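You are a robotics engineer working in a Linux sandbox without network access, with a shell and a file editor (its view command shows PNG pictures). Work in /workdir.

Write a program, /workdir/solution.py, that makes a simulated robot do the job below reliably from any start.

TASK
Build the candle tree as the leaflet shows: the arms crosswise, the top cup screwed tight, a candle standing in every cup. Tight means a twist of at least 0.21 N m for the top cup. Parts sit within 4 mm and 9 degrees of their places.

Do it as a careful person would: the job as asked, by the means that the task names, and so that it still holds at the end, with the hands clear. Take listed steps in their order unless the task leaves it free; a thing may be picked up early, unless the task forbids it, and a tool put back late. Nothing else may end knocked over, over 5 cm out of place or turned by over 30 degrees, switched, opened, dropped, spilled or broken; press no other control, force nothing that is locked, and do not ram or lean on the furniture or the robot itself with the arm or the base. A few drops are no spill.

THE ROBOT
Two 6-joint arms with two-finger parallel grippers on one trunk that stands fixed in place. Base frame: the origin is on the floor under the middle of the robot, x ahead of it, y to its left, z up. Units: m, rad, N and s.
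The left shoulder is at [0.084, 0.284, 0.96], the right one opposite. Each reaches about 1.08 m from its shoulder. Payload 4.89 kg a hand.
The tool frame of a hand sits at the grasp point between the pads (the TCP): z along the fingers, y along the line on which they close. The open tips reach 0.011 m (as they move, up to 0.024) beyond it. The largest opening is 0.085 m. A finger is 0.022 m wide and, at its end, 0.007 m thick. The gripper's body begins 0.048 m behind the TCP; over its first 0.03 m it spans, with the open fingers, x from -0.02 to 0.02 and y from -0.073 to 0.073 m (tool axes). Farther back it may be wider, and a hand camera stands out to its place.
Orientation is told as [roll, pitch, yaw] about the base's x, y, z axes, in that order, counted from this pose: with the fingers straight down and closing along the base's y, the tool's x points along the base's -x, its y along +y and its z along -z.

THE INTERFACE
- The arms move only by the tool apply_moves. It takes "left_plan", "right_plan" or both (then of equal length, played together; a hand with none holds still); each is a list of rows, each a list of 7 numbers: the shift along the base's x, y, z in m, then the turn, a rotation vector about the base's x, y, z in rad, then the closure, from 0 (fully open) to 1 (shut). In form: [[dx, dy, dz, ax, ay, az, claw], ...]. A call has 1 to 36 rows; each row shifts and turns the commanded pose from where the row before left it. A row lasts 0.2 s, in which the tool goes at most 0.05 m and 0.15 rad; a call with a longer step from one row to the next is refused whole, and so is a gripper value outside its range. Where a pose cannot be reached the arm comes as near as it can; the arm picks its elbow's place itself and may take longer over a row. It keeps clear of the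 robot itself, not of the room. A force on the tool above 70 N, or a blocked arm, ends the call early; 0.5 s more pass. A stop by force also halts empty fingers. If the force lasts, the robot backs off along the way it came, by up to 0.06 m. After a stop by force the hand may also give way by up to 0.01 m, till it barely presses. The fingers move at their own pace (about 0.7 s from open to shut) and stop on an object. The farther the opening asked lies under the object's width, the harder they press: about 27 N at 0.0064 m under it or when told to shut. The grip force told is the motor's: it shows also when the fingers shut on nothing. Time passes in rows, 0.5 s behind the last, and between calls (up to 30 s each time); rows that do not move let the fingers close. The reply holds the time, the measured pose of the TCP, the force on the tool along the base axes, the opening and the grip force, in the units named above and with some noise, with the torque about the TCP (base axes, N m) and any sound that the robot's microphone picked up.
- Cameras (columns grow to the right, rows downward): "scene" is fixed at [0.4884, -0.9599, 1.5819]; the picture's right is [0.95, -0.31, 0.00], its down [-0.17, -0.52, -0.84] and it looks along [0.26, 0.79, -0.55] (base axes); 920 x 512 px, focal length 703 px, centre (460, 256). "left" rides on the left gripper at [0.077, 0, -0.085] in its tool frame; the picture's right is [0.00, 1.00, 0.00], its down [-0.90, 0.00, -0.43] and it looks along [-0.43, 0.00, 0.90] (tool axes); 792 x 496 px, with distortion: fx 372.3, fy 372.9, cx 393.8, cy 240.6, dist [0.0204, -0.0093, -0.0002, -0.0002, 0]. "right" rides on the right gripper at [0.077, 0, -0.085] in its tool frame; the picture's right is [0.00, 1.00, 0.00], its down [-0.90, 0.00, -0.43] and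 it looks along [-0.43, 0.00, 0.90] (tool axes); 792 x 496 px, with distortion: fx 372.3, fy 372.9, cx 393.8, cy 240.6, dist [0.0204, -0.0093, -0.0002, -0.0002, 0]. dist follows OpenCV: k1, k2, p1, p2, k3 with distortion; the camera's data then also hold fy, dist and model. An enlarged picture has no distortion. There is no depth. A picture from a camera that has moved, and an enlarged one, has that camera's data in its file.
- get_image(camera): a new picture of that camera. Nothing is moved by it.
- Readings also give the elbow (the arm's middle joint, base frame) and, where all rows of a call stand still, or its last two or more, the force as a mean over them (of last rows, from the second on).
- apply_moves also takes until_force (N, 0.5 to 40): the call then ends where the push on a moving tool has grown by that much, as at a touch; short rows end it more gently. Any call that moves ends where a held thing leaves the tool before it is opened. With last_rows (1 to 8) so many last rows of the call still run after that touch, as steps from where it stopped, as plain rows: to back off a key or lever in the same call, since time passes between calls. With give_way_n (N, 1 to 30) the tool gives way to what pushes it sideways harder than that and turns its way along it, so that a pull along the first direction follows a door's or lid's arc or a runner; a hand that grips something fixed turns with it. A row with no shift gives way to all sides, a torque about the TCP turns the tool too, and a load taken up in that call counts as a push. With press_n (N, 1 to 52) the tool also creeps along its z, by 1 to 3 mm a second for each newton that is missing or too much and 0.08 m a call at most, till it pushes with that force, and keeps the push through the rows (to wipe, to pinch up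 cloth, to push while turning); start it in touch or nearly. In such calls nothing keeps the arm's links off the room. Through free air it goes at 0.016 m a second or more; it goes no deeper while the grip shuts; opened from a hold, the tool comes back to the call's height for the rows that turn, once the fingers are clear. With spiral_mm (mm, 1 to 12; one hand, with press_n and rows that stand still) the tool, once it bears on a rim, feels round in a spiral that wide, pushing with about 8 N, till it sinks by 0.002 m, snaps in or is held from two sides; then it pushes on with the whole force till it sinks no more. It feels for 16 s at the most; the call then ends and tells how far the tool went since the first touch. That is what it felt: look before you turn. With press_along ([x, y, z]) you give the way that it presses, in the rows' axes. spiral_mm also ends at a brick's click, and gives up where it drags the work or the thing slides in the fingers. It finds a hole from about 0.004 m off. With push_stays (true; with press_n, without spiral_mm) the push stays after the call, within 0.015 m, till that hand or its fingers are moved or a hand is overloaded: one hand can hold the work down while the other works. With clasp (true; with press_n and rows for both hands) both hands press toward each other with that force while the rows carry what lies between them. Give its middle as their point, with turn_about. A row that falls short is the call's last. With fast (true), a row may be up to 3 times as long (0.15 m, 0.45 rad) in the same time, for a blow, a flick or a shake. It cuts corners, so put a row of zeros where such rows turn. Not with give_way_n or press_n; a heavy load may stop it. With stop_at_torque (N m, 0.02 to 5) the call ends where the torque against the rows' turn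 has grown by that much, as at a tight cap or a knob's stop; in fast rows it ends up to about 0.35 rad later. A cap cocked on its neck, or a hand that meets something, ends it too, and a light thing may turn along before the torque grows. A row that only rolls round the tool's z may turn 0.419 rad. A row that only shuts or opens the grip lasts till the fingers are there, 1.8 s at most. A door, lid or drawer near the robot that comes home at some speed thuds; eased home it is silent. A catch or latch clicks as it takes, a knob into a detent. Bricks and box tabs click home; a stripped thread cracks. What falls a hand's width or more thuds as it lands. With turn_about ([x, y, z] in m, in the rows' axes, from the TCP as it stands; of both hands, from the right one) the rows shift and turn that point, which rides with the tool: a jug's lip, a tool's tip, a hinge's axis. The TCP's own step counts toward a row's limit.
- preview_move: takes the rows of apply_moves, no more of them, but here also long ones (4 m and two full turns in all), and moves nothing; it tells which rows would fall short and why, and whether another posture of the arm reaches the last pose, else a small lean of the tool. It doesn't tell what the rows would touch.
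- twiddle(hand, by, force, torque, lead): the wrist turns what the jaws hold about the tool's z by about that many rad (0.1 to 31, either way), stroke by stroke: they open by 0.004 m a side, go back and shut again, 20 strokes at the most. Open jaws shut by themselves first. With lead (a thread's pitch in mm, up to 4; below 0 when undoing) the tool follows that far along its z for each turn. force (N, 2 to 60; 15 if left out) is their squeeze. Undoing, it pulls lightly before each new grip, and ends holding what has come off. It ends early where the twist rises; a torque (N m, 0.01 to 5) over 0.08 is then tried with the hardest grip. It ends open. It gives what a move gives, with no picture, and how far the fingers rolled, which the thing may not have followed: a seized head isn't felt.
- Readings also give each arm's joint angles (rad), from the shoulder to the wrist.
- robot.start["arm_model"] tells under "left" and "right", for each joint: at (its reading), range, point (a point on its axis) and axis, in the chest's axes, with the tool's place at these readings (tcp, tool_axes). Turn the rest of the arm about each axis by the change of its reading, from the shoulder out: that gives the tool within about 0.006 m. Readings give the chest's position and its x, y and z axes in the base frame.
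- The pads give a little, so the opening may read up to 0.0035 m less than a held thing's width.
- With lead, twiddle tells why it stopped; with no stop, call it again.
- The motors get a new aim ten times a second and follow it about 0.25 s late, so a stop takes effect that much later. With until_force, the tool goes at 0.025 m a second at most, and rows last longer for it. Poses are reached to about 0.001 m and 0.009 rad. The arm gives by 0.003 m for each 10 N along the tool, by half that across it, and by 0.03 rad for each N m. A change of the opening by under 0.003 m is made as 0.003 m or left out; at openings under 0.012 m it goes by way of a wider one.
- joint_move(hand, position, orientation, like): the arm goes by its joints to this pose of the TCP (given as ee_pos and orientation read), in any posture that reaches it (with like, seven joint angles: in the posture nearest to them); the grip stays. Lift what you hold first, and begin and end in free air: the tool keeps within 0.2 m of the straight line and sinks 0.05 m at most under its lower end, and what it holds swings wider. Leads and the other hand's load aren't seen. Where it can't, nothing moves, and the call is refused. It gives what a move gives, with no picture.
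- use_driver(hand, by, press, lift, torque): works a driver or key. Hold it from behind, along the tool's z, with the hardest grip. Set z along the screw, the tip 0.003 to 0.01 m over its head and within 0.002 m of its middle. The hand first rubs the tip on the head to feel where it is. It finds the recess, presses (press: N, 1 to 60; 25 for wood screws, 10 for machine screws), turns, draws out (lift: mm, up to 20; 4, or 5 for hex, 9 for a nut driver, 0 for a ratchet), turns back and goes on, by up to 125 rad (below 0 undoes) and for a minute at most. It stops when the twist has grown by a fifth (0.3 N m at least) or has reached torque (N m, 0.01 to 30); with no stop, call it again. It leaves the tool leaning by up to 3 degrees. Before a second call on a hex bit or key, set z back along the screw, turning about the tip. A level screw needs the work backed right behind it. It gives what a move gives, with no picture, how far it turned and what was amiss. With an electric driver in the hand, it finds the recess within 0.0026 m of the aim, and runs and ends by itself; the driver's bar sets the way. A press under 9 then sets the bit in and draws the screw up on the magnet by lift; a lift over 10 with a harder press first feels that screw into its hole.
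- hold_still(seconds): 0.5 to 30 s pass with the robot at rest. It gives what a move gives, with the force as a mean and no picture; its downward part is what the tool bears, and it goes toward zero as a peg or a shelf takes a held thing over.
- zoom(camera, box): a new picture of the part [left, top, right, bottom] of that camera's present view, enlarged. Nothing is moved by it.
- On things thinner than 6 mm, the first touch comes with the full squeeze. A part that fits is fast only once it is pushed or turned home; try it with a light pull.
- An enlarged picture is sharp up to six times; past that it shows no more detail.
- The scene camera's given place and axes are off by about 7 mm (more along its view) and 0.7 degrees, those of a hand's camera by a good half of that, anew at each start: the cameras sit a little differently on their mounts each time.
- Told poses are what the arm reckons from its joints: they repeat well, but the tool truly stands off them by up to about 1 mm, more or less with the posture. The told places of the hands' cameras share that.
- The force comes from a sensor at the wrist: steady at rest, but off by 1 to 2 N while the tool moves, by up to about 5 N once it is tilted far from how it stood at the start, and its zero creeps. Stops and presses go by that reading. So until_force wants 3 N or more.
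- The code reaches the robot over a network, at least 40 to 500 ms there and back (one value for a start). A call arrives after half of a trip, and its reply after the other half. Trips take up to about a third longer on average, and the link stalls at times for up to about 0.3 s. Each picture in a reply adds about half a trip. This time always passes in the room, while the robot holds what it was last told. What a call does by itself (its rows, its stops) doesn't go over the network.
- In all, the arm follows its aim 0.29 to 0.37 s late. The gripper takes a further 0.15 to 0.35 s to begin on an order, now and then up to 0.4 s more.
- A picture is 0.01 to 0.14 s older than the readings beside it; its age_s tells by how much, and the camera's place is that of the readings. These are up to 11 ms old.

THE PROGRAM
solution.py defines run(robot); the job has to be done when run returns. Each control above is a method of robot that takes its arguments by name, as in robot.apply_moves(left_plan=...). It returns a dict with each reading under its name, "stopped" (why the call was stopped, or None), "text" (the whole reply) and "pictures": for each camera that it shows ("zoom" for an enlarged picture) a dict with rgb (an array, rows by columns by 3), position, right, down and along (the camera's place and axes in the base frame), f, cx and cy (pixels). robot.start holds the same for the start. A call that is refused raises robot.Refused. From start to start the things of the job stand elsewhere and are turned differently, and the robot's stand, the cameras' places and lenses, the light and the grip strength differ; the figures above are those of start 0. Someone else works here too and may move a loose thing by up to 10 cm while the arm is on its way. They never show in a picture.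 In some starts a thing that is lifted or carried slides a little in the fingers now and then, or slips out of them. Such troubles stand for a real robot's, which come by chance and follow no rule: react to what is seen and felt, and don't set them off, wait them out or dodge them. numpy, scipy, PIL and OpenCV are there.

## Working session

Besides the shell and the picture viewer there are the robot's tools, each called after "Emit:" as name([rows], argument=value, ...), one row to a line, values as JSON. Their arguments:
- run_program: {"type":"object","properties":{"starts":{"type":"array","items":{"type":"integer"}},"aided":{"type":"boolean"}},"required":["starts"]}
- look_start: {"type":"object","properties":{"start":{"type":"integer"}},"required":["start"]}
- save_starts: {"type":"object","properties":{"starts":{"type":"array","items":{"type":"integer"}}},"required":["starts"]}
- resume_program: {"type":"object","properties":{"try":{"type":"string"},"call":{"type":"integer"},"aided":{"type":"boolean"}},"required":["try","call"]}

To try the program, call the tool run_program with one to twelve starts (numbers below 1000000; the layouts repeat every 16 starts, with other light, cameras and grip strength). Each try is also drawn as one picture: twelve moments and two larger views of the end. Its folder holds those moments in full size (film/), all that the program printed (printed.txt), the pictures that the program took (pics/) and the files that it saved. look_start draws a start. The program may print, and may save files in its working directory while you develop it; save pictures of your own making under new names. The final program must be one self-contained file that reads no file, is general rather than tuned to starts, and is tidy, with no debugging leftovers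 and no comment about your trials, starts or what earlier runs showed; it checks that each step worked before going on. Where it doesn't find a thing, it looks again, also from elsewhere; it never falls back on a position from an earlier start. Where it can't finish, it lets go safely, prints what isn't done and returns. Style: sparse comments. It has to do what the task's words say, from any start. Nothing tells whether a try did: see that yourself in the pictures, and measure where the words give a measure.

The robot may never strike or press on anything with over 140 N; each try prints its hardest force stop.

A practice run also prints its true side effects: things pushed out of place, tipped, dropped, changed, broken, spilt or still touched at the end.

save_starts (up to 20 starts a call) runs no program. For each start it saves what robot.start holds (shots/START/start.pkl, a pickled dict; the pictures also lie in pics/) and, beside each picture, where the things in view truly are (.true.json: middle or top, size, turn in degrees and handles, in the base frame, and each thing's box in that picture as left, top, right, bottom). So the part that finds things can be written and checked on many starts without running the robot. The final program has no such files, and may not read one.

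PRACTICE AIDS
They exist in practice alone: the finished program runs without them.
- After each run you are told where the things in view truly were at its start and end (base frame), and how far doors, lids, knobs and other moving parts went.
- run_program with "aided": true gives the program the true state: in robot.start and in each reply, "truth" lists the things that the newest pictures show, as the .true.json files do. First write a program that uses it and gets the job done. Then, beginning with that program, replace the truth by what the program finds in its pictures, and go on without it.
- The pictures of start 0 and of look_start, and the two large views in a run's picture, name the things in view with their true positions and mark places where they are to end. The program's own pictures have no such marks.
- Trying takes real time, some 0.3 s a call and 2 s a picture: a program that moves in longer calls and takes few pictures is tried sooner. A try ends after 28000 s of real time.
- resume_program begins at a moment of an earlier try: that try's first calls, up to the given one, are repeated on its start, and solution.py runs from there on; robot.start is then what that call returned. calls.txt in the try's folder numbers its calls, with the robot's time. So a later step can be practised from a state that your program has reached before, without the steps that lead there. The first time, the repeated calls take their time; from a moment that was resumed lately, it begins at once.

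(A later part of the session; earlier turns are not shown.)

```bash
cd /workdir && wc -l dev/*.py && cat dev/build.py dev/sub.py && cat dev/p1_geometry.py dev/p2_hand.py
```

```text
     8 dev/build.py
    19 dev/cal.py
   274 dev/core.py
    14 dev/load.py
     9 dev/log.py
     7 dev/meas.py
    40 dev/mini.py
    72 dev/off.py
   154 dev/p1_geometry.py
   208 dev/p2_hand.py
   208 dev/p3_sight.py
    70 dev/p4_fit.py
   157 dev/p5_find.py
   216 dev/p6_plan.py
   393 dev/p7_job.py
    59 dev/p8_dev.py
    43 dev/replay.py
    17 dev/stats.py
    12 dev/sub.py
    79 dev/t_phys.py
    21 dev/t_screw.py
    31 dev/t_survey.py
  2111 total
import glob, re, sys
final = 'final' in sys.argv
text = ''.join(open(f).read() for f in sorted(glob.glob('/workdir/dev/p[1-8]_*.py')) if not (final and 'p8' in f))
if final:
    text = ''.join(l for l in text.splitlines(True) if not l.rstrip().endswith('#dev'))
compile(text, 'solution.py', 'exec')
open('/workdir/solution.py', 'w').write(text)
print(len(text.splitlines()), 'lines')
def sub(path, pairs):
    path = '/workdir/dev/' + path
    s = open(path).read()
    for a, b in pairs:
        assert s.count(a) >= 1, (path, a)
        s = s.replace(a, b)
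    open(path, 'w').write(s)
def between(path, a, b, new):
    path = '/workdir/dev/' + path
    s = open(path).read()
    i = s.index(a); j = s.index(b, i) if b else len(s)
    open(path, 'w').write(s[:i] + new + s[j:])
"""Builds the candle tree: bead, long arm, bead, medium arm, bead, short arm, top cup, seven candles."""
import dataclasses
import functools
import itertools

import cv2
import numpy as np
from numpy.linalg import inv, norm
from scipy.spatial.transform import Rotation

X, Y, Z = np.eye(3)
DEG = np.pi / 180

# Sizes of the parts. Each part's origin is the middle of its underside, an arm runs along its x.
DOME, SQUARE_TOP, ROD_TOP = 0.032, 0.147, 0.165
BEAD_HEIGHT, BEAD_RADIUS = 0.028, 0.0165
ARM_THICK, CUP_RIM = 0.012, 0.027
SPAN = {'long arm': 0.115, 'medium arm': 0.088, 'short arm': 0.060}
TOP_CUP_HEIGHT, TOP_CUP_FLOOR = 0.035, 0.020
CANDLE_HEIGHT, RACK_FLOOR, RACK_TOP = 0.084, 0.006, 0.024
STACK = ['bead', 'long arm', 'bead', 'medium arm', 'bead', 'short arm', 'top cup']
HEIGHT = {'bead': BEAD_HEIGHT, 'top cup': TOP_CUP_HEIGHT, 'candle': CANDLE_HEIGHT, **dict.fromkeys(SPAN, ARM_THICK)}
WIDTH = {'bead': 0.032, 'top cup': 0.0316, 'candle': 0.02, 'foot': 0.008}  # where the fingers take it
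THREAD = 0.006  # how far the top cup is screwed down
TIGHT = 0.28  # N m, with a margin over the 0.21 asked for
HOVER = 0.05  # height from which a hand comes down on a thing
AMPLE = 0.049  # score of a pose with all the room and reach that is wanted


class Trouble(Exception):
    """A step did not work; it may be tried again after a new look."""


def unit(v):
    return v / norm(v, axis=-1, keepdims=True)


def frame(p=(0, 0, 0), turn=(0, 0, 0)):
    """Poses as 4 x 4 matrices, from places and rotation vectors (one or many)."""
    p, turn = np.broadcast_arrays(np.asarray(p, float), np.asarray(turn, float))
    T = np.zeros(p.shape[:-1] + (4, 4))
    T[..., :3, :3] = Rotation.from_rotvec(turn.reshape(-1, 3).copy()).as_matrix().reshape(p.shape[:-1] + (3, 3))
    T[..., :3, 3] = p
    T[..., 3, 3] = 1
    return T


def spin(angle):
    return frame(turn=np.multiply.outer(angle, Z))


def raised(T, height):
    return frame(np.multiply.outer(height, Z)) @ T


def apply(T, points):
    return points @ np.swapaxes(T[..., :3, :3], -1, -2) + T[..., None, :3, 3]


def turn_between(A, B):
    return Rotation.from_matrix(B[:3, :3] @ A[:3, :3].T).as_rotvec()


def heading(T):
    return np.arctan2(T[1, 0], T[0, 0])


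def lean(T):
    return np.arccos(np.clip(T[2, 2], -1, 1))


def flat_distance(A, B):
    return norm(A[..., :2, 3] - B[..., :2, 3], axis=-1)


def pointing(p, yaw=0.0, tilt=0.0):
    """Tool pose with the fingers leaning from straight down toward yaw."""
    return frame(p) @ spin(yaw) @ frame(turn=np.multiply.outer(np.pi - np.asarray(tilt), Y))


def block(x, low, high, half_x=0.0, half_y=0.0, radius=0.0):
    return frame([x, 0, (low + high) / 2]), np.array([half_x, half_y, (high - low) / 2, radius])


def arm_blocks(span):
    return [block(0, 0, ARM_THICK, span, 0.01), block(0, 0, ARM_THICK, 0.013, 0, 0.014),
            block(span, 0, CUP_RIM, radius=0.0145), block(-span, 0, CUP_RIM, radius=0.0145)]


BLOCKS = {
    'foot': [block(0, 0, 0.02, radius=0.06), block(0, 0, 0.027, radius=0.028), block(0, 0, ROD_TOP, radius=0.005)],
    'bead': [block(0, 0.005, 0.023, radius=BEAD_RADIUS), block(0, 0, BEAD_HEIGHT, radius=0.011)],
    'top cup': [block(0, 0, TOP_CUP_HEIGHT, radius=0.016)],
    'candle': [block(0, 0, 0.078, radius=0.01), block(0, 0, 0.092, radius=0.003)],
    'rack': [block(0, 0, RACK_TOP, 0.115, 0.058)],
    'leaflet': [(frame(turn=-27 * DEG * X) @ frame([0, 0.05, 0.15]), np.array([0.213, 0.053, 0.153, 0]))],
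    **{kind: arm_blocks(span) for kind, span in SPAN.items()},
}


class Thing:
    """A part at a place in the frame of its base: another part, a hand, or the room (None)."""

    def __init__(self, kind, place):
        self.kind, self.place, self.base = kind, place, None

    @property
    def T(self):
        return self.base.T @ self.place if self.base else self.place

    def put(self, T, base=None):
        self.base, self.place = base, inv(base.T) @ T if base else T

    @property
    def middle(self):
        return (self.T @ BLOCKS[self.kind][0][0])[:3, 3]

    def solids(self):
        return [(self.T @ T, size) for T, size in BLOCKS[self.kind]]


def carries(base, thing):
    return thing is base or isinstance(thing.base, Thing) and carries(base, thing.base)


def solids_of(things):
    return [solid for thing in things for solid in thing.solids()]


def distance_to(solids, points, limit=0.1):
    """Signed distance from points to the nearest solid, up to the limit."""
    flat = points.reshape(-1, 3)
    best = np.full(len(flat), limit)
    for T, size in solids:
        q = np.abs(flat @ T[:3, :3] - T[:3, 3] @ T[:3, :3]) - size[:3]
        near = np.flatnonzero(np.maximum(np.maximum(q[:, 0], q[:, 1]) - size[3], q[:, 2]) < best)
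        x, y, z = q[near].T
        side = np.hypot(np.maximum(x, 0), np.maximum(y, 0)) + np.minimum(np.maximum(x, y), 0) - size[3]
        d = np.hypot(np.maximum(side, 0), np.maximum(z, 0)) + np.minimum(np.maximum(side, z), 0)
        best[near] = np.minimum(best[near], d)
    return best.reshape(points.shape[:-1])


def part_balls(kind):
    """Balls (x, y, z, radius) that cover a part."""
    if kind in SPAN:
        span = SPAN[kind]
        return np.array([[x, 0, 0.01, 0.014] for x in np.linspace(-span, span, 15)]
                        + [[x, 0, 0.014, 0.018] for x in (-span, span)])
    if kind == 'foot':
        return np.array([[r * np.cos(a), r * np.sin(a), 0.011, 0.011] for r in (0.025, 0.05) for a in np.arange(16) * np.pi / 8])
    if kind == 'candle':
        return np.array([[0, 0, z, 0.012] for z in np.linspace(0.008, 0.078, 7)])
    return np.array([[0, 0, 0.014, 0.017] if kind == 'bead' else [0, 0, 0.0175, 0.022]])


UPPER_ARM, FOREARM, WRIST_SIDE, WRIST_LINK, HAND_LENGTH = 0.425, 0.392, 0.134, 0.1, 0.242
FULL_GAP, MAX_ROLL = 0.085, 2.88


def tip_reach(gap):
    return np.sqrt(0.0567 ** 2 - (gap / 2 - 0.0054) ** 2) - 0.0327


def finger_balls(gap):
    y, tip = gap / 2, tip_reach(gap)
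    one = [[x, y + 0.0035, tip - z, 0.004] for x in (-0.0075, 0, 0.0075) for z in (0.0038, 0.012, 0.022, 0.033)]
    one += [[x, y + 0.008, tip - z, 0.0065] for x in (-0.003, 0.003) for z in (0.013, 0.024)]
    one += [[x, y + out, tip - 0.046, 0.011] for x in (-0.009, 0.009) for out in (0.009, 0.02)]
    knuckle, joint = np.array([0, y + 0.022, tip - 0.046]), np.array([0, 0.055 + y / 5, -0.066 - y / 2])
    one += [[*(knuckle + share * (joint - knuckle)), 0.015] for share in (0.35, 0.7, 1)]
    return np.array(one + [[x, -y, z, r] for x, y, z, r in one])


BODY_BALLS = np.array(
    [[x, y, -0.056, 0.008] for x in (-0.012, 0, 0.012) for y in (-0.014, 0, 0.014)]
    + [[0, y, z, 0.021] for y in (-0.022, 0, 0.022) for z in (-0.072, -0.088)]
    + [[0.031 * np.cos(a), 0.031 * np.sin(a), -0.104, 0.01] for a in np.arange(12) * np.pi / 6]
    + [[0, 0, z, 0.046] for z in (-0.13, -0.155, -0.18)] + [[0, 0, z, 0.055] for z in (-0.21, -0.24, -0.27)]
    + [[x, y, z, 0.008] for y in (-0.008, 0.008) for x, z in ((0.091, -0.1), (0.075, -0.108), (0.071, -0.094), (0.087, -0.086))]
    + [[0.081, 0, -0.097, 0.016], [0.055, 0, -0.114, 0.012]]
    + [[-0.047, y, z, 0.008] for y in (-0.009, 0, 0.009) for z in (-0.085, -0.097, -0.109)] + [[-0.037, 0, -0.088, 0.011]])


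class Hand:
    def __init__(self, robot, name):
        self.robot, self.name = robot, name
        self.side = 1 if name == 'left' else -1
        self.update(robot.start)
        self.shoulder = np.add(robot.start['arm_model'][name]['point'][0], robot.start['chest position'])
        self.aim = self.T
        self.claw = 1 - min(self.gap / FULL_GAP, 1)
        self.held = self.width = None  # the part in the fingers, and the gap that it leaves
        self.mount = np.eye(4)  # correction of the camera's told pose
        self.camera = inv(self.T) @ camera_pose(robot.start['pictures'][name])
        self.wood = None  # the table's colour in its pictures
        self.home = pointing([0.42, 0.42 * self.side, 1.05])

    def read(self, key):
        return np.asarray(self.state[f'{self.name}_{key}'], float)

    def update(self, state):
        self.state = state
        self.T = frame(self.read('ee_pos'), Rotation.from_euler('xyz', self.read('orientation')).as_rotvec()) @ pointing([0, 0, 0])
        self.gap = float(self.read('finger_gap'))

    @property
    def balls(self):
        """Balls that cover the fingers and their load, in the tool's frame."""
        load = part_balls(self.held.kind) if self.held else np.zeros((0, 4))
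        return np.vstack([finger_balls(self.gap), np.c_[apply(self.held.place if self.held else np.eye(4), load[:, :3]), load[:, 3]]])

    def wrist(self, tcp, z):
        """Wrist centre, the arm plane's normal and the direction of the wrist's last link."""
        centre = tcp - HAND_LENGTH * z
        d = centre - self.shoulder
        swing = np.arctan2(d[:, 1], d[:, 0]) + self.side * np.arcsin(np.minimum(WRIST_SIDE / np.hypot(d[:, 0], d[:, 1]), 1))
        normal = np.stack([-np.sin(swing), np.cos(swing), 0 * swing], 1)
        return centre, normal, unit(np.cross(z, normal))

    def posture(self, T):
        """For tool poses: the spare reach, the wrist's roll and balls that cover the arm."""
        z = T[:, :3, 2]
        centre, normal, link = self.wrist(T[:, :3, 3], z)
        roll = np.arctan2((np.cross(link, T[:, :3, 0]) * z).sum(1), -(link * T[:, :3, 0]).sum(1))
        inner = centre - WRIST_LINK * link
        end = inner + self.side * WRIST_SIDE * normal
        length = norm(end - self.shoulder, axis=1, keepdims=True)
        along = (end - self.shoulder) / length
        part = (length ** 2 + UPPER_ARM ** 2 - FOREARM ** 2) / (2 * length)
        elbow = self.shoulder + part * along + np.sqrt(np.maximum(UPPER_ARM ** 2 - part ** 2, 0)) * np.cross(along, normal)
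        balls = [inner + s * link for s in (-0.025, 0, 0.035, 0.07)]
        balls += [inner + s * self.side * normal for s in (0.04, 0.08, 0.12, 0.16)]
        balls += [end + s * (elbow - end) for s in np.linspace(0.1, 0.8, 7)]
        spare = np.minimum(UPPER_ARM + FOREARM - 0.004 - length[:, 0], length[:, 0] - 0.3)
        spare[(np.abs(roll) > MAX_ROLL) | (np.abs((z * normal).sum(1)) > 0.85)] = -1
        return spare, roll, np.stack(balls, 1)

    def room(self, T, balls, solids, table):
        """For tool poses: the clearance of some balls (fingers, load) and that of the rest of the arm."""
        links = self.posture(T)[2]
        fingers = (distance_to(solids, apply(T, balls[:, :3])) - balls[:, 3]).min(1)
        points = np.concatenate([apply(T, BODY_BALLS[:, :3]), links], 1)
        radii = np.r_[BODY_BALLS[:, 3], np.full(links.shape[1], 0.056)]
        return fingers, (np.minimum(distance_to(solids, points), points[..., 2] - table) - radii).min(1)

    def between(self, A, B, step=0.02):
        """Poses on the straight way from A to B, with the wrist rolling inside its range."""
        rolls = self.posture(np.array([A, B]))[1]
        turn = abs(rolls[1] - rolls[0]) + norm(A[:3, 2] - B[:3, 2])
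        count = int(max(norm(B[:3, 3] - A[:3, 3]) / step, turn / 0.1)) + 1
        s = np.linspace(0, 1, count + 1)[1:, None]
        T = frame(A[:3, 3] + s * (B[:3, 3] - A[:3, 3]))
        z = unit(A[:3, 2] + s * (B[:3, 2] - A[:3, 2]))
        link = self.wrist(T[:, :3, 3], z)[2]
        roll = rolls[0] + s * (rolls[1] - rolls[0])
        x = np.sin(roll) * np.cross(z, link) - np.cos(roll) * link
        T[:, :3, :3] = np.stack([x, np.cross(z, x), z], 2)
        return T

    def route(self, goal, solids, table):
        """A short clear way to the goal, by two via poses."""
        balls = self.balls
        solids = solids + [(frame((table - 0.5) * Z), np.array([3, 3, 0.515, 0]))]
        ends = np.array([self.aim, goal])
        slack = np.minimum(*self.room(ends, balls, solids, table)) - 0.002
        least = min(self.posture(ends)[0].min() - 0.002, 0)

        def clear(A, B):
            T = self.between(A, B, 0.015)
            needed = (slack + 0.2 * norm(T[:, None, :3, 3] - ends[:, :3, 3], axis=2)).min(1)
            return (self.posture(T)[0] > least).all() and \
                (np.minimum(*self.room(T, balls, solids, table)) >= np.minimum(needed, 0.018)).all()

        shifts = np.array([[back, aside, up] for back in (0, -0.06, -0.14, -0.25) for aside in (0, -0.12, 0.12, -0.24, 0.24)
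                           for up in (0, 0.03, 0.06, 0.1, 0.14, 0.19, 0.25)])
        outs, ins = (frame(shifts @ spin(np.arctan2(*(T[1::-1, 3] - self.shoulder[1::-1])))[:3, :3].T) @ T for T in ends)
        legs = norm(shifts, axis=1)
        length = 1.2 * (legs[:, None] + legs) + norm(outs[:, None, :3, 3] - ins[:, :3, 3], axis=2)
        leaves = functools.cache(lambda i: clear(self.aim, outs[i]))
        arrives = functools.cache(lambda j: clear(ins[j], goal))
        tried = 0
        for i, j in zip(*np.unravel_index(np.argsort(length, axis=None), length.shape)):
            if leaves(i) and arrives(j):
                if clear(outs[i], ins[j]):
                    return [outs[i], ins[j], goal]
                tried += 1
                if tried > 1500:
                    break
        raise Trouble(f'no clear way for the {self.name} hand')

    def call(self, control, **options):
        self.update(getattr(self.robot, control)(**options))
        if self.held and self.gap < self.width - 0.006:
            kind, self.held, self.aim = self.held.kind, None, self.T
            raise Trouble(f'the {kind} slipped out of the {self.name} hand')
        return self.state['stopped']

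    def follow(self, poses, **options):
        """Moves through the poses; returns why it stopped early, if it did."""
        rows = []
        for T in poses:
            shift, turn = T[:3, 3] - self.aim[:3, 3], turn_between(self.aim, T)
            count = int(max(norm(shift) / 0.045, norm(turn) / 0.14)) + 1
            rows += [[*(shift / count).tolist(), *(turn / count).tolist(), float(self.claw)]] * count
            self.aim = T
        for first in range(0, len(rows), 36):
            stopped = self.call('apply_moves', **{f'{self.name}_plan': rows[first:first + 36]}, **options)
            if stopped:
                self.aim = self.T
                return stopped
        return None

    def slide(self, goal, step=0.02, **options):
        return self.follow([*self.between(self.aim, goal, step), goal], **options)

    def lift(self, height):
        if self.slide(raised(self.aim, height), 0.01):
            raise Trouble(self.state['stopped'])

    def travel(self, goal, solids, table):
        poses = [self.aim]
        for via in self.route(goal, solids, table):
            if not np.allclose(via, poses[-1]):
                poses += [*self.between(poses[-1], via, 0.025 if self.held else 0.04), via]
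        stopped = self.follow(poses[1:] + [goal] * 3)
        if stopped:
            raise Trouble(stopped)
        self.aim = self.T

    def settle(self, goal, tolerance=0.0005):
        """Brings the measured pose to the goal, in free air."""
        for _ in range(3):
            self.aim = self.T
            if norm(goal[:3, 3] - self.aim[:3, 3]) < tolerance and norm(turn_between(self.aim, goal)) < 0.006:
                break
            stopped = self.follow([*self.between(self.aim, goal, 0.01)] + [goal] * 3)
            if stopped:
                raise Trouble(stopped)
        self.aim = self.T

    def open(self, gap):
        self.claw = 1 - gap / FULL_GAP
        return self.follow([self.aim])

    def twist(self, angle):
        """Rolls the tool a little; returns the torque about the vertical."""
        self.follow([self.aim @ spin(angle)])
        return self.read('ft_torque')[2]

    def see(self):
        picture = self.robot.get_image(camera=self.name)['pictures'][self.name]
        note('      settled by', (camera_pose(picture) @ inv(self.camera) - self.T)[:3, 3] * 1000)  #dev
        self.aim = self.T = camera_pose(picture) @ inv(self.camera)
        return View(picture, self)

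    def zoom(self, view, point):
        """The surroundings of a point in the present view, three times enlarged."""
        whole = np.array(view.rgb.shape[1::-1])
        corner = np.clip(view.project(point) - whole / 6, 0, whole - whole // 3).astype(int)
        box = [*corner.tolist(), *(corner + whole // 3).tolist()]
        return View(self.robot.zoom(camera=self.name, box=box)['pictures']['zoom'], self)
```

```bash
cd /workdir && cat dev/p7_job.py dev/p8_dev.py
```

```text
KIT = {'leaflet': 1, 'long arm': 1, 'medium arm': 1, 'short arm': 1, 'candle': 7, 'top cup': 1, 'bead': 3}
SCAN = [(0.74, 0.46), (0.96, 0.46), (0.96, 0.12), (0.74, 0.12), (0.74, -0.38), (0.96, -0.35), (0.88, -0.06)]
NUDGES = [(0, 0, 0), (1, 0, 3), (-1, 0, -3), (0, 1, 0), (0, -1, 0)]  # mm, mm, degrees


class Job:
    def __init__(self, robot):
        self.hands = [Hand(robot, 'left'), Hand(robot, 'right')]
        self.table = Table()
        self.things = []  # all that is known, but for what a hand holds
        self.steps = leaflet_steps(0)
        self.calibrated = self.tight = self.checked = False

    @property
    def foot(self):
        return first('foot', self.things)

    @property
    def tree(self):
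        return [thing for thing in self.things if carries(self.foot, thing)]

    def undone(self):
        def done(step):
            return any(t.kind == step.kind and t.base and t.base.kind == step.on and norm((t.place - step.place)[:3, 3]) < 0.01
                       for t in self.things)
        return [step for step in self.steps if not done(step)]

    def missing(self):
        counts = {kind: count - sum(t.kind == kind for t in self.things) for kind, count in KIT.items()}
        return {kind: count for kind, count in counts.items() if count > 0}

    # Getting about

    def park(self, hand):
        if flat_distance(hand.aim, hand.home) > 0.01:
            hand.travel(hand.home, solids_of(self.things), self.table.height)

    def go(self, hand, goal):
        self.park(self.hands[hand is self.hands[0]])
        hand.travel(goal, solids_of(self.things), self.table.height)

    def first_clear(self, hand, poses, room):
        poses = np.array(poses)
        clear = np.minimum(*hand.room(poses, hand.balls, solids_of(self.things), self.table.height)) > room
        return next(iter(poses[clear & (hand.posture(poses)[0] > 0.002)]), None)

    # Looking

    def look_at(self, hand, point, distance, roll=0.0, tilt=0):
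        """A view of a point, or none if the camera can't be brought there."""
        toward = np.arctan2(*(point - hand.shoulder)[1::-1])
        poses = []
        for more_tilt, farther in itertools.product((0, 8, 16, 24, 32, 40), (0, 0.04, 0.08)):
            T = pointing([0, 0, 0], toward, (tilt + more_tilt) * DEG) @ spin(roll)
            poses.append(frame(point - apply(T @ hand.camera, (distance + farther) * Z[None])[0]) @ T)
        pose = self.first_clear(hand, [T for T in poses if T[2, 3] > self.table.height + 0.17] or poses, 0.025)
        if pose is None:
            return []
        self.go(hand, pose)
        return [hand.see()]

    def scan(self, roll):
        return [view for x, y in SCAN
                for view in self.look_at(self.hands[y < 0], np.array([x, y, self.table.height]), 0.43, roll, -10)]

    def circle_foot(self, hands):
        """Views of the foot from several sides, and enlarged ones of its rod."""
        views, zooms = [], []
        for hand, (roll, tilt) in itertools.product(hands, ((-1.6, 0), (0, 25), (1.6, 0))):
            for view in self.look_at(hand, self.foot.T[:3, 3] + 0.08 * Z, 0.25, roll, tilt):
                views.append(view)
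                zooms += [hand.zoom(view, self.foot.T[:3, 3] + 0.1 * Z)] if roll else []
        return views, zooms

    def calibrate(self, views):
        """Finds the table's height, the foot and the other things, and how the cameras sit on their mounts."""
        for hand in self.hands:
            hand.wood = np.median(np.concatenate([v.tints()[v.uncovered([]) > 0][::20] for v in views if v.hand is hand]), 0)
        mounts = [Unknown(hand, 'mount', hand.mount, spread(0.004, 0.008)) for hand in self.hands]
        plan = Map(views, [], Table(), 0.005)
        height = max(np.arange(0.6, 0.9, 0.01), key=lambda h: plan.colour_scores('foot', frame(h * Z))[0].max())
        self.things = [Thing('foot', T) for T in plan.matches('foot', frame(height * Z), 1)]
        if not self.things or fit(views, [resting(self.foot, turn=0.001, height=0.02)], 0.015, shared=mounts)[0] < SEEN:
            raise Trouble('the foot is not in sight')
        self.table.height = self.foot.T[2, 3]
        self.table.find_edges(views, self.foot)
        self.things += find('leaflet', views, self.things, self.table, rests('leaflet'))
        near, zooms = self.circle_foot(self.hands[::-1])
        views = views + near
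        shared = mounts + [Unknown(view, 'error', view.error, spread(0.0003, 0.0007)) for view in views]
        if fit(views, [resting(self.foot, turn=0.001, height=0.01)], 0.012, shared=mounts)[0] < SEEN:
            raise Trouble('the foot has moved')
        self.foot.put(frame(self.foot.T[:3, 3], rod_turn(zooms, self.foot) * Z))
        fit(views, [resting(self.foot, turn=0.001, height=0.01)], 0.003, shared=shared)
        self.table.height = self.foot.T[2, 3]
        self.find_missing(views)
        parts = [resting(t, turn=0.001 if t is self.foot else 0.1) for t in self.things if t.kind in ('foot', *HEIGHT)]
        fit(views, parts, 0.002, self.things, shared, level=0.005)
        self.table.height = self.foot.T[2, 3]
        self.calibrated = True
        note('calibrated', self.table.height, self.table.low, self.table.high, [np.r_[h.mount[:3, 3], turn_between(np.eye(4), h.mount)] * 1000 for h in self.hands])  #dev

    def find_missing(self, views):
        for kind, count in self.missing().items():
            ways = rests(kind)
            if kind == 'candle':
                ways = [IN_RACK] + (ways if first('rack', self.things) else [])
            found = find(kind, views, self.things, self.table, ways, count)
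            self.things += found
            if kind == 'candle' and found and not first('rack', self.things):
                middle, (length, width), turn = cv2.minAreaRect(np.float32([t.T[:2, 3] for t in found]))
                self.things.append(Thing('rack', frame([*middle, self.table.height], (turn + 90 * (length < width)) * DEG * Z)))

    def sight_tree(self, views, reach=0.003):
        """Corrects the places of the foot and of what it bears; returns how well each was seen."""
        parts = [resting(t, reach, 0.003) if t is self.foot else resting(t, 0.0005, 0.05 if t.kind in SPAN else 0.001)
                 for t in self.tree]
        support = dict(zip(self.tree, fit(views, parts, reach, self.things)))
        note('  tree', [(t.kind, round(q, 2), (u.change[:3] * 1000).round(1).tolist(), round(u.change[5] / DEG, 1)) for (t, q), u in zip(support.items(), parts) if q])  #dev
        return support

    def find_foot(self, views):
        """Finds the foot again after it was moved; its turn is told by the long arm, or else by the rod."""
        foot, arm = self.foot, first('long arm', self.tree)
        plan = Map(views, [t for t in self.things if t.kind in ('rack', 'leaflet')], self.table, 0.0025)
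        for T in plan.matches('foot', frame(self.table.height * Z), 1):
            foot.put(frame(T[:3, 3], heading(foot.T) * Z))
        fit(views, [resting(foot, turn=0.001)], 0.01, self.things)
        near, zooms = self.circle_foot([self.hands[int(foot.T[1, 3] < 0)]])
        if arm:
            tries = foot.T @ spin(np.arange(-90, 90, 5) * DEG)
            foot.put(max(tries, key=lambda T: fit(near, [resting(Thing(arm.kind, T @ arm.place), 0.001, 0.02)], 0.004)))
            fit(near, [resting(t, 0.003, 0.1) if t is foot else resting(t, 0.0003, 0.02) for t in self.tree], 0.005, self.things)
        else:
            fit(near, [resting(foot, turn=0.001)], 0.003, self.things)
            foot.put(foot.T @ spin((rod_turn(zooms, foot) - heading(foot.T) + np.pi / 4) % (np.pi / 2) - np.pi / 4))
        if self.sight_tree(near)[foot] < SEEN:
            raise Trouble('the foot is not in sight')

    def take_stock(self, views):
        """Forgets what is no longer where it was, and looks for it."""
        support = self.sight_tree(views)
        if support[self.foot] < SEEN or support.get(first('long arm', self.tree), 1) < SEEN:
            self.find_foot(views)
            support = self.sight_tree(views)
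        loose = [t for t in self.things if t.base is None and t.kind in HEIGHT]
        if loose:
            support.update(zip(loose, fit(views, [resting(t, 0.002, 0.03) for t in loose], 0.002, self.things)))
        note('  stock', [(t.kind, round(q, 2)) for t, q in support.items()])  #dev
        self.things = [t for t in self.things if not ((t in loose or t.kind == 'candle') and support[t] < SEEN)]
        self.find_missing(views)

    def look_around(self, roll):
        views = self.scan(roll)
        if self.calibrated:
            self.take_stock(views)
        else:
            self.calibrate(views)
        if self.missing():
            self.find_missing(views + self.scan(1.2 if roll <= 0 else -1.2))
        audit_all(self)  #dev

    def sight_loose(self, hand, thing):
        unknown = resting(thing, 0.003, 0.001 if thing is self.foot else 0.05)
        support, = fit([hand.see()], [unknown], 0.003, self.things)
        note('  loose', thing.kind, round(support, 2), unknown.change[:3] * 1000, round(unknown.change[5] / DEG, 1), audit(thing))  #dev
        if support < SEEN:
            raise Trouble(f'the {thing.kind} is not where it was')

    def sight_held(self, hand, view):
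        """Measures how the part lies in the fingers."""
        unknown = Unknown(hand.held, 'place', hand.T @ frame(0.01 * Z), spread([0.001, 0.0004, 0.001], [0.004, 0.04, 0.01]))
        support, = fit([view], [unknown], 0.002, self.things)
        note('  held', hand.held.kind, round(support, 2), unknown.change[:3] * 1000, unknown.change[3:] / DEG, audit(hand.held))  #dev

    # Handling

    def take(self, transfer):
        hand, thing = transfer.hand, transfer.thing
        note('take', thing.kind, hand.name, round(transfer.score, 3), 'tilt', round(180 - lean(transfer.grip) / DEG), transfer.opening, transfer.source[:3, 3], 'relay' * (transfer.spot is not None))  #dev
        thing.put(transfer.source)
        hand.open(transfer.opening)
        self.go(hand, raised(thing.T @ inv(transfer.grip), HOVER))
        self.sight_loose(hand, thing)
        try:
            hand.settle(raised(thing.T @ inv(transfer.grip), HOVER))
            hand.slide(thing.T @ inv(transfer.grip), 0.005, until_force=6)
            self.sight_loose(hand, thing)
            if norm((hand.T - thing.T @ inv(transfer.grip))[:3, 3]) > 0.004:
                raise Trouble(f'the fingers could not get around the {thing.kind}')
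            hand.settle(thing.T @ inv(transfer.grip), 0.001)
            hand.open(0)
            if abs(hand.gap - transfer.width) > 0.004:
                raise Trouble(f'the fingers did not close on the {thing.kind}')
        except Trouble:
            hand.open(transfer.opening)
            hand.lift(HOVER)
            raise
        thing.put(thing.T, hand)
        thing.place[1, 3] = transfer.grip[1, 3]
        hand.held, hand.width = thing, hand.gap
        self.things.remove(thing)
        hand.lift(0.035)

    def lower(self, hand, goal, leeway=0.003):
        """Feels the held part down to its goal, with small nudges where it catches; tells whether it got there."""
        short, nudges = np.inf, iter(np.diff(NUDGES, axis=0) * [0.001, 0.001, DEG])
        for _ in range(12):
            hand.slide(raised(hand.aim, (goal - hand.held.T)[2, 3] - 0.003), 0.003, until_force=4)
            before, short = short, (hand.held.T - goal)[2, 3]
            note('  lower short', round(short * 1000, 1), (hand.held.T - goal)[:2, 3] * 1000)  #dev
            if short < leeway:
                return True
            if before - short < 0.0015:
                nudge, axes = next(nudges, None), frame(hand.held.T[:3, 3])
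                if nudge is None:
                    break
                hand.follow([raised(hand.aim, 0.002), axes @ frame([*nudge[:2], 0.002], nudge[2] * Z) @ inv(axes) @ hand.aim])
        return False

    def let_go(self, hand, opening, rise, T, base=None):
        thing, hand.held = hand.held, None
        thing.put(T, base)
        self.things.append(thing)
        hand.open(opening)
        hand.lift(max(rise, HOVER))
        return thing

    def set_down(self, hand, spots):
        """Stands the held part on the first of the spots that the hand can get to."""
        thing = hand.held
        for spot in spots:
            _, goal, opening = best_pose(hand, alike(spot, thing.kind), thing.place, hand.width, 0, solids_of(self.things), self.table)
            if goal is not None:
                break
        else:
            raise Trouble(f'no place to put the {thing.kind} down')
        self.go(hand, raised(goal @ inv(thing.place), 0.03))
        if thing.kind != 'foot':
            self.sight_held(hand, hand.see())
        hand.settle(raised(goal @ inv(thing.place), 0.02))
        if not self.lower(hand, goal, 0.006):
            hand.lift(0.03)
            raise Trouble(f'something is under the {thing.kind}')
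        self.sight_loose(hand, self.let_go(hand, opening, 0, goal))

    def mount(self, hand, step):
        """Brings the held part to its place on the tree."""
        thing, base = hand.held, first(step.on, self.things)
        solids = solids_of(self.things)
        goals = alike(base.T @ step.place, step.kind)
        if step.kind == 'top cup':
            goals = goals[np.abs(hand.posture(goals @ inv(thing.place))[1] + 2.3) < 0.3]
        _, goal, opening = best_pose(hand, goals, thing.place, hand.width, step.rise, solids, self.table)
        if goal is None:
            raise Trouble(f'the {step.kind} lies badly in the fingers')
        place = inv(base.T) @ goal

        def above(height):
            return raised(base.T @ place @ inv(thing.place), step.rise + height)

        for _ in range(3):
            beside = self.first_clear(hand, [above(up) @ frame(side * Y) for up in (0.008, 0.025) for side in (0.035, -0.035)], 0.006)
            views = []
            for pose in [above(0.004)] if beside is None else [beside, above(0.004)]:
                self.go(hand, pose)
                views.append(hand.see())
                self.sight_held(hand, views[-1])
                if self.sight_tree(views)[base] < SEEN:
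                    raise Trouble(f'the {base.kind} is not where it was')
            note('  base', audit(base))  #dev
            hand.settle(above(0))
            if self.lower(hand, raised(base.T @ place, THREAD * (step.kind == 'top cup'))):
                if step.kind != 'top cup' or self.engage(hand):
                    break
            hand.lift((above(0.004) - hand.T)[2, 3])
        else:
            raise Trouble(f'the {step.kind} does not go to its place')
        if step.kind == 'top cup':
            self.screw(hand, base.T @ place, base)
        else:
            self.let_go(hand, opening, step.rise, base.T @ place, base)
        support = self.sight_tree([hand.see()])[thing]
        note('  placed', round(support, 2), audit(thing))  #dev
        if support < SEEN:
            raise Trouble(f'the {step.kind} is not seen in its place')

    def engage(self, hand):
        """Turns the top cup onto its thread under a light push; tells whether it then withstands a light pull."""
        hand.follow(hand.aim @ spin(np.linspace(0.1, 4.8, 36)), press_n=6)
        hand.aim = seated = hand.T
        hand.follow([hand.aim] * 2)
        holds = hand.slide(raised(hand.aim, 0.008), 0.001, until_force=9)
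        note('  engage', holds, (hand.T - seated)[2, 3] * 1000, hand.read('force'))  #dev
        if holds:
            hand.slide(raised(hand.aim, 0.0003 * hand.read('force')[2]))
        else:
            hand.lift(0.012)
            hand.follow(hand.aim @ spin(np.linspace(-0.1, -4.8, 36)))
        return bool(holds)

    def screw(self, hand, T, foot):
        cup, hand.held = hand.held, None
        cup.put(T, foot)
        self.things.append(cup)
        for _ in range(4):
            if hand.call('twiddle', hand=hand.name, by=31, force=15, lead=1.0) or 'twist' in hand.state['text']:
                break
        hand.aim = hand.T
        hand.open(WIDTH['top cup'] + 0.012)
        unloaded = np.mean([hand.twist(0) for _ in range(4)])
        hand.open(0)
        torques = [0, 0]
        while len(torques) < 20 and min(torques[-2:]) < TIGHT:
            torques.append(hand.twist(np.clip((TIGHT - torques[-1]) / 6, 0.012, 0.04)) - unloaded)
        note('  torques', np.array(torques), unloaded)  #dev
        self.tight = min(torques[-2:]) >= TIGHT
        hand.open(WIDTH['top cup'] + 0.012)
        hand.lift(HOVER)

    # The job

    def bring(self, transfer):
        self.take(transfer)
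        self.set_down(transfer.hand, [transfer.spot])

    def site_foot(self):
        site, quarter = choose_site(self.hands, self.foot, self.things, self.table)
        note('site', (site - self.foot.T)[:2, 3], quarter, heading(self.foot.T) / DEG)  #dev
        if flat_distance(site, self.foot.T) > 0.01:
            for thing in in_the_way(site, self.things):
                self.bring(set_aside(self.hands, thing, site, self.things, self.table))
            transfer = plan(self.hands, self.foot, alike(site, 'foot'), 0, self.things, self.table)
            self.bring(dataclasses.replace(transfer, spot=site))
            self.foot.put(frame(self.foot.T[:3, 3], heading(site) * Z))
        self.steps = leaflet_steps(quarter)

    def do(self, step):
        goal = first(step.on, self.things).T @ step.place
        transfer = choose(self.hands, step.kind, goal, step.rise, self.things, self.table)
        if transfer is None:
            raise Trouble(f'no {step.kind} can be brought to its place')
        if transfer.spot is None:
            self.take(transfer)
            self.mount(transfer.hand, step)
        else:
            self.bring(transfer)

    def check(self):
        hand = self.hands[int(self.foot.T[1, 3] < 0)]
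        views = [view for roll in (-1, 1) for view in self.look_at(hand, self.foot.T[:3, 3] + 0.15 * Z, 0.33, roll, 10)]
        support = self.sight_tree(views)
        if min(q for thing, q in support.items() if thing.kind in ('candle', *SPAN)) < SEEN:
            raise Trouble('a part is not seen in its place')
        self.checked = True

    def empty_hands(self):
        for hand in self.hands:
            if hand.held:
                self.set_down(hand, itertools.islice(free_spots(self.hands, hand.held, self.things, self.table), 30))

    def work(self):
        """Does the steps; after a trouble it takes a new look and goes on, as long as that gets it further."""
        tries, left = 0, len(self.steps)
        while tries < 5:
            try:
                self.empty_hands()
                self.look_around((0, 0, 0.7, -0.7, 0)[tries])
                if len(self.tree) == 1:
                    self.site_foot()
                while self.undone():
                    self.do(self.undone()[0])
                return self.check()
            except (Trouble, self.hands[0].robot.Refused) as trouble:
                print(f'Trouble: {trouble}')
                note('TROUBLE', trouble)  #dev
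                tries, left = 1 if len(self.undone()) < left else tries + 1, min(left, len(self.undone()))

    def leave(self):
        for hand in self.hands:
            self.park(hand)


def run(robot):
    robot = Recorder(robot)  #dev
    job = Job(robot)
    job.work()
    job.leave()
    for step in job.undone():
        print(f'Not done: {step.kind} on the {step.on}')
    print('done' if job.checked and job.tight else 'not checked')


import os, pickle, time
np.set_printoptions(precision=3, suppress=True, linewidth=400, legacy='1.25')
LAST = {}
NAMES = {'candle tree foot': 'foot', 'birch bead': 'bead', 'beeswax candle': 'candle'}
LOG = []
T0 = time.time()


def note(*a):
    if not LOG: LOG.append(open(os.environ.get('DEVLOG', 'log.txt'), 'w'))
    print(*a, file=LOG[0], flush=True)


def trace(*a): pass


def audit(thing):
    tr = [t for t in LAST.get('truth') or [] if NAMES.get(t['name'], t['name']) == thing.kind]
    if not tr: return ''
    c = (thing.T @ np.r_[0, 0, {'foot': 0.0825, 'bead': 0.014, 'candle': 0.042, 'top cup': 0.0175}.get(thing.kind, 0.0135), 1])[:3]
    t = min(tr, key=lambda t: norm(c - t['centre']))
    period = 90 if thing.kind == 'foot' else 180
    yaw = f" yaw {(heading(thing.T) / DEG - t['yaw'] + period / 2) % period - period / 2:.1f}" if thing.kind in (*SPAN, 'foot') else ''
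    return f"[err {np.round((c - t['centre']) * 1000, 1)}{yaw} lean {lean(thing.T) / DEG:.1f} true {t['tilt']}]"


def audit_all(job):
    note('things', [(t.kind, t.T[:3, 3].round(3).tolist(), round(heading(t.T) / DEG), round(lean(t.T) / DEG)) for t in job.things], 'missing', job.missing())


class Recorder:
    def __init__(self, robot):
        self.robot, self.start, self.Refused = robot, robot.start, robot.Refused
        self.n, self.file = 0, None
        if not os.environ.get('DEVLOG'):
            self.file = open('replies.pkl', 'wb')
            self.keep(robot.start)

    def keep(self, r):
        if self.file:
            pickle.dump({**r, 'pictures': {k: {a: b for a, b in p.items() if a != 'rgb'} for k, p in (r.get('pictures') or {}).items()}}, self.file)
            self.file.flush()

    def __getattr__(self, control):
        def call(**o):
            self.n += 1
            r = getattr(self.robot, control)(**o)
            self.keep(r)
            if r.get('pictures') and r.get('truth') is not None: LAST['truth'] = r['truth']
            h = 'left' if 'left_plan' in o or 'left' in (o.get('hand'), o.get('camera')) else 'right'
            extra = [l[:200] for l in r['text'].split('\n') if not l.startswith(('time', 'left', 'right', 'chest'))] if not r.get('pictures') else []
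            opt = {k: v for k, v in o.items() if not k.endswith('_plan') and k not in ('hand', 'camera')}
            g = lambda k: np.array(r.get(f'{h}_{k}', 0))
            if r.get('pictures'): note(f"      #{self.n} {control} {o['camera']} wall {time.time() - T0:.0f} cpu {time.process_time():.0f}")
            else: note(f"      #{self.n} t={r.get('time')} {h[0]} {control[:5]} n={len(o.get(h + '_plan', []))} {opt or ''} p={g('ee_pos')} F={g('force')} M={g('ft_torque')} gap={g('finger_gap')} {extra or ''}")
            return r
        return call
```

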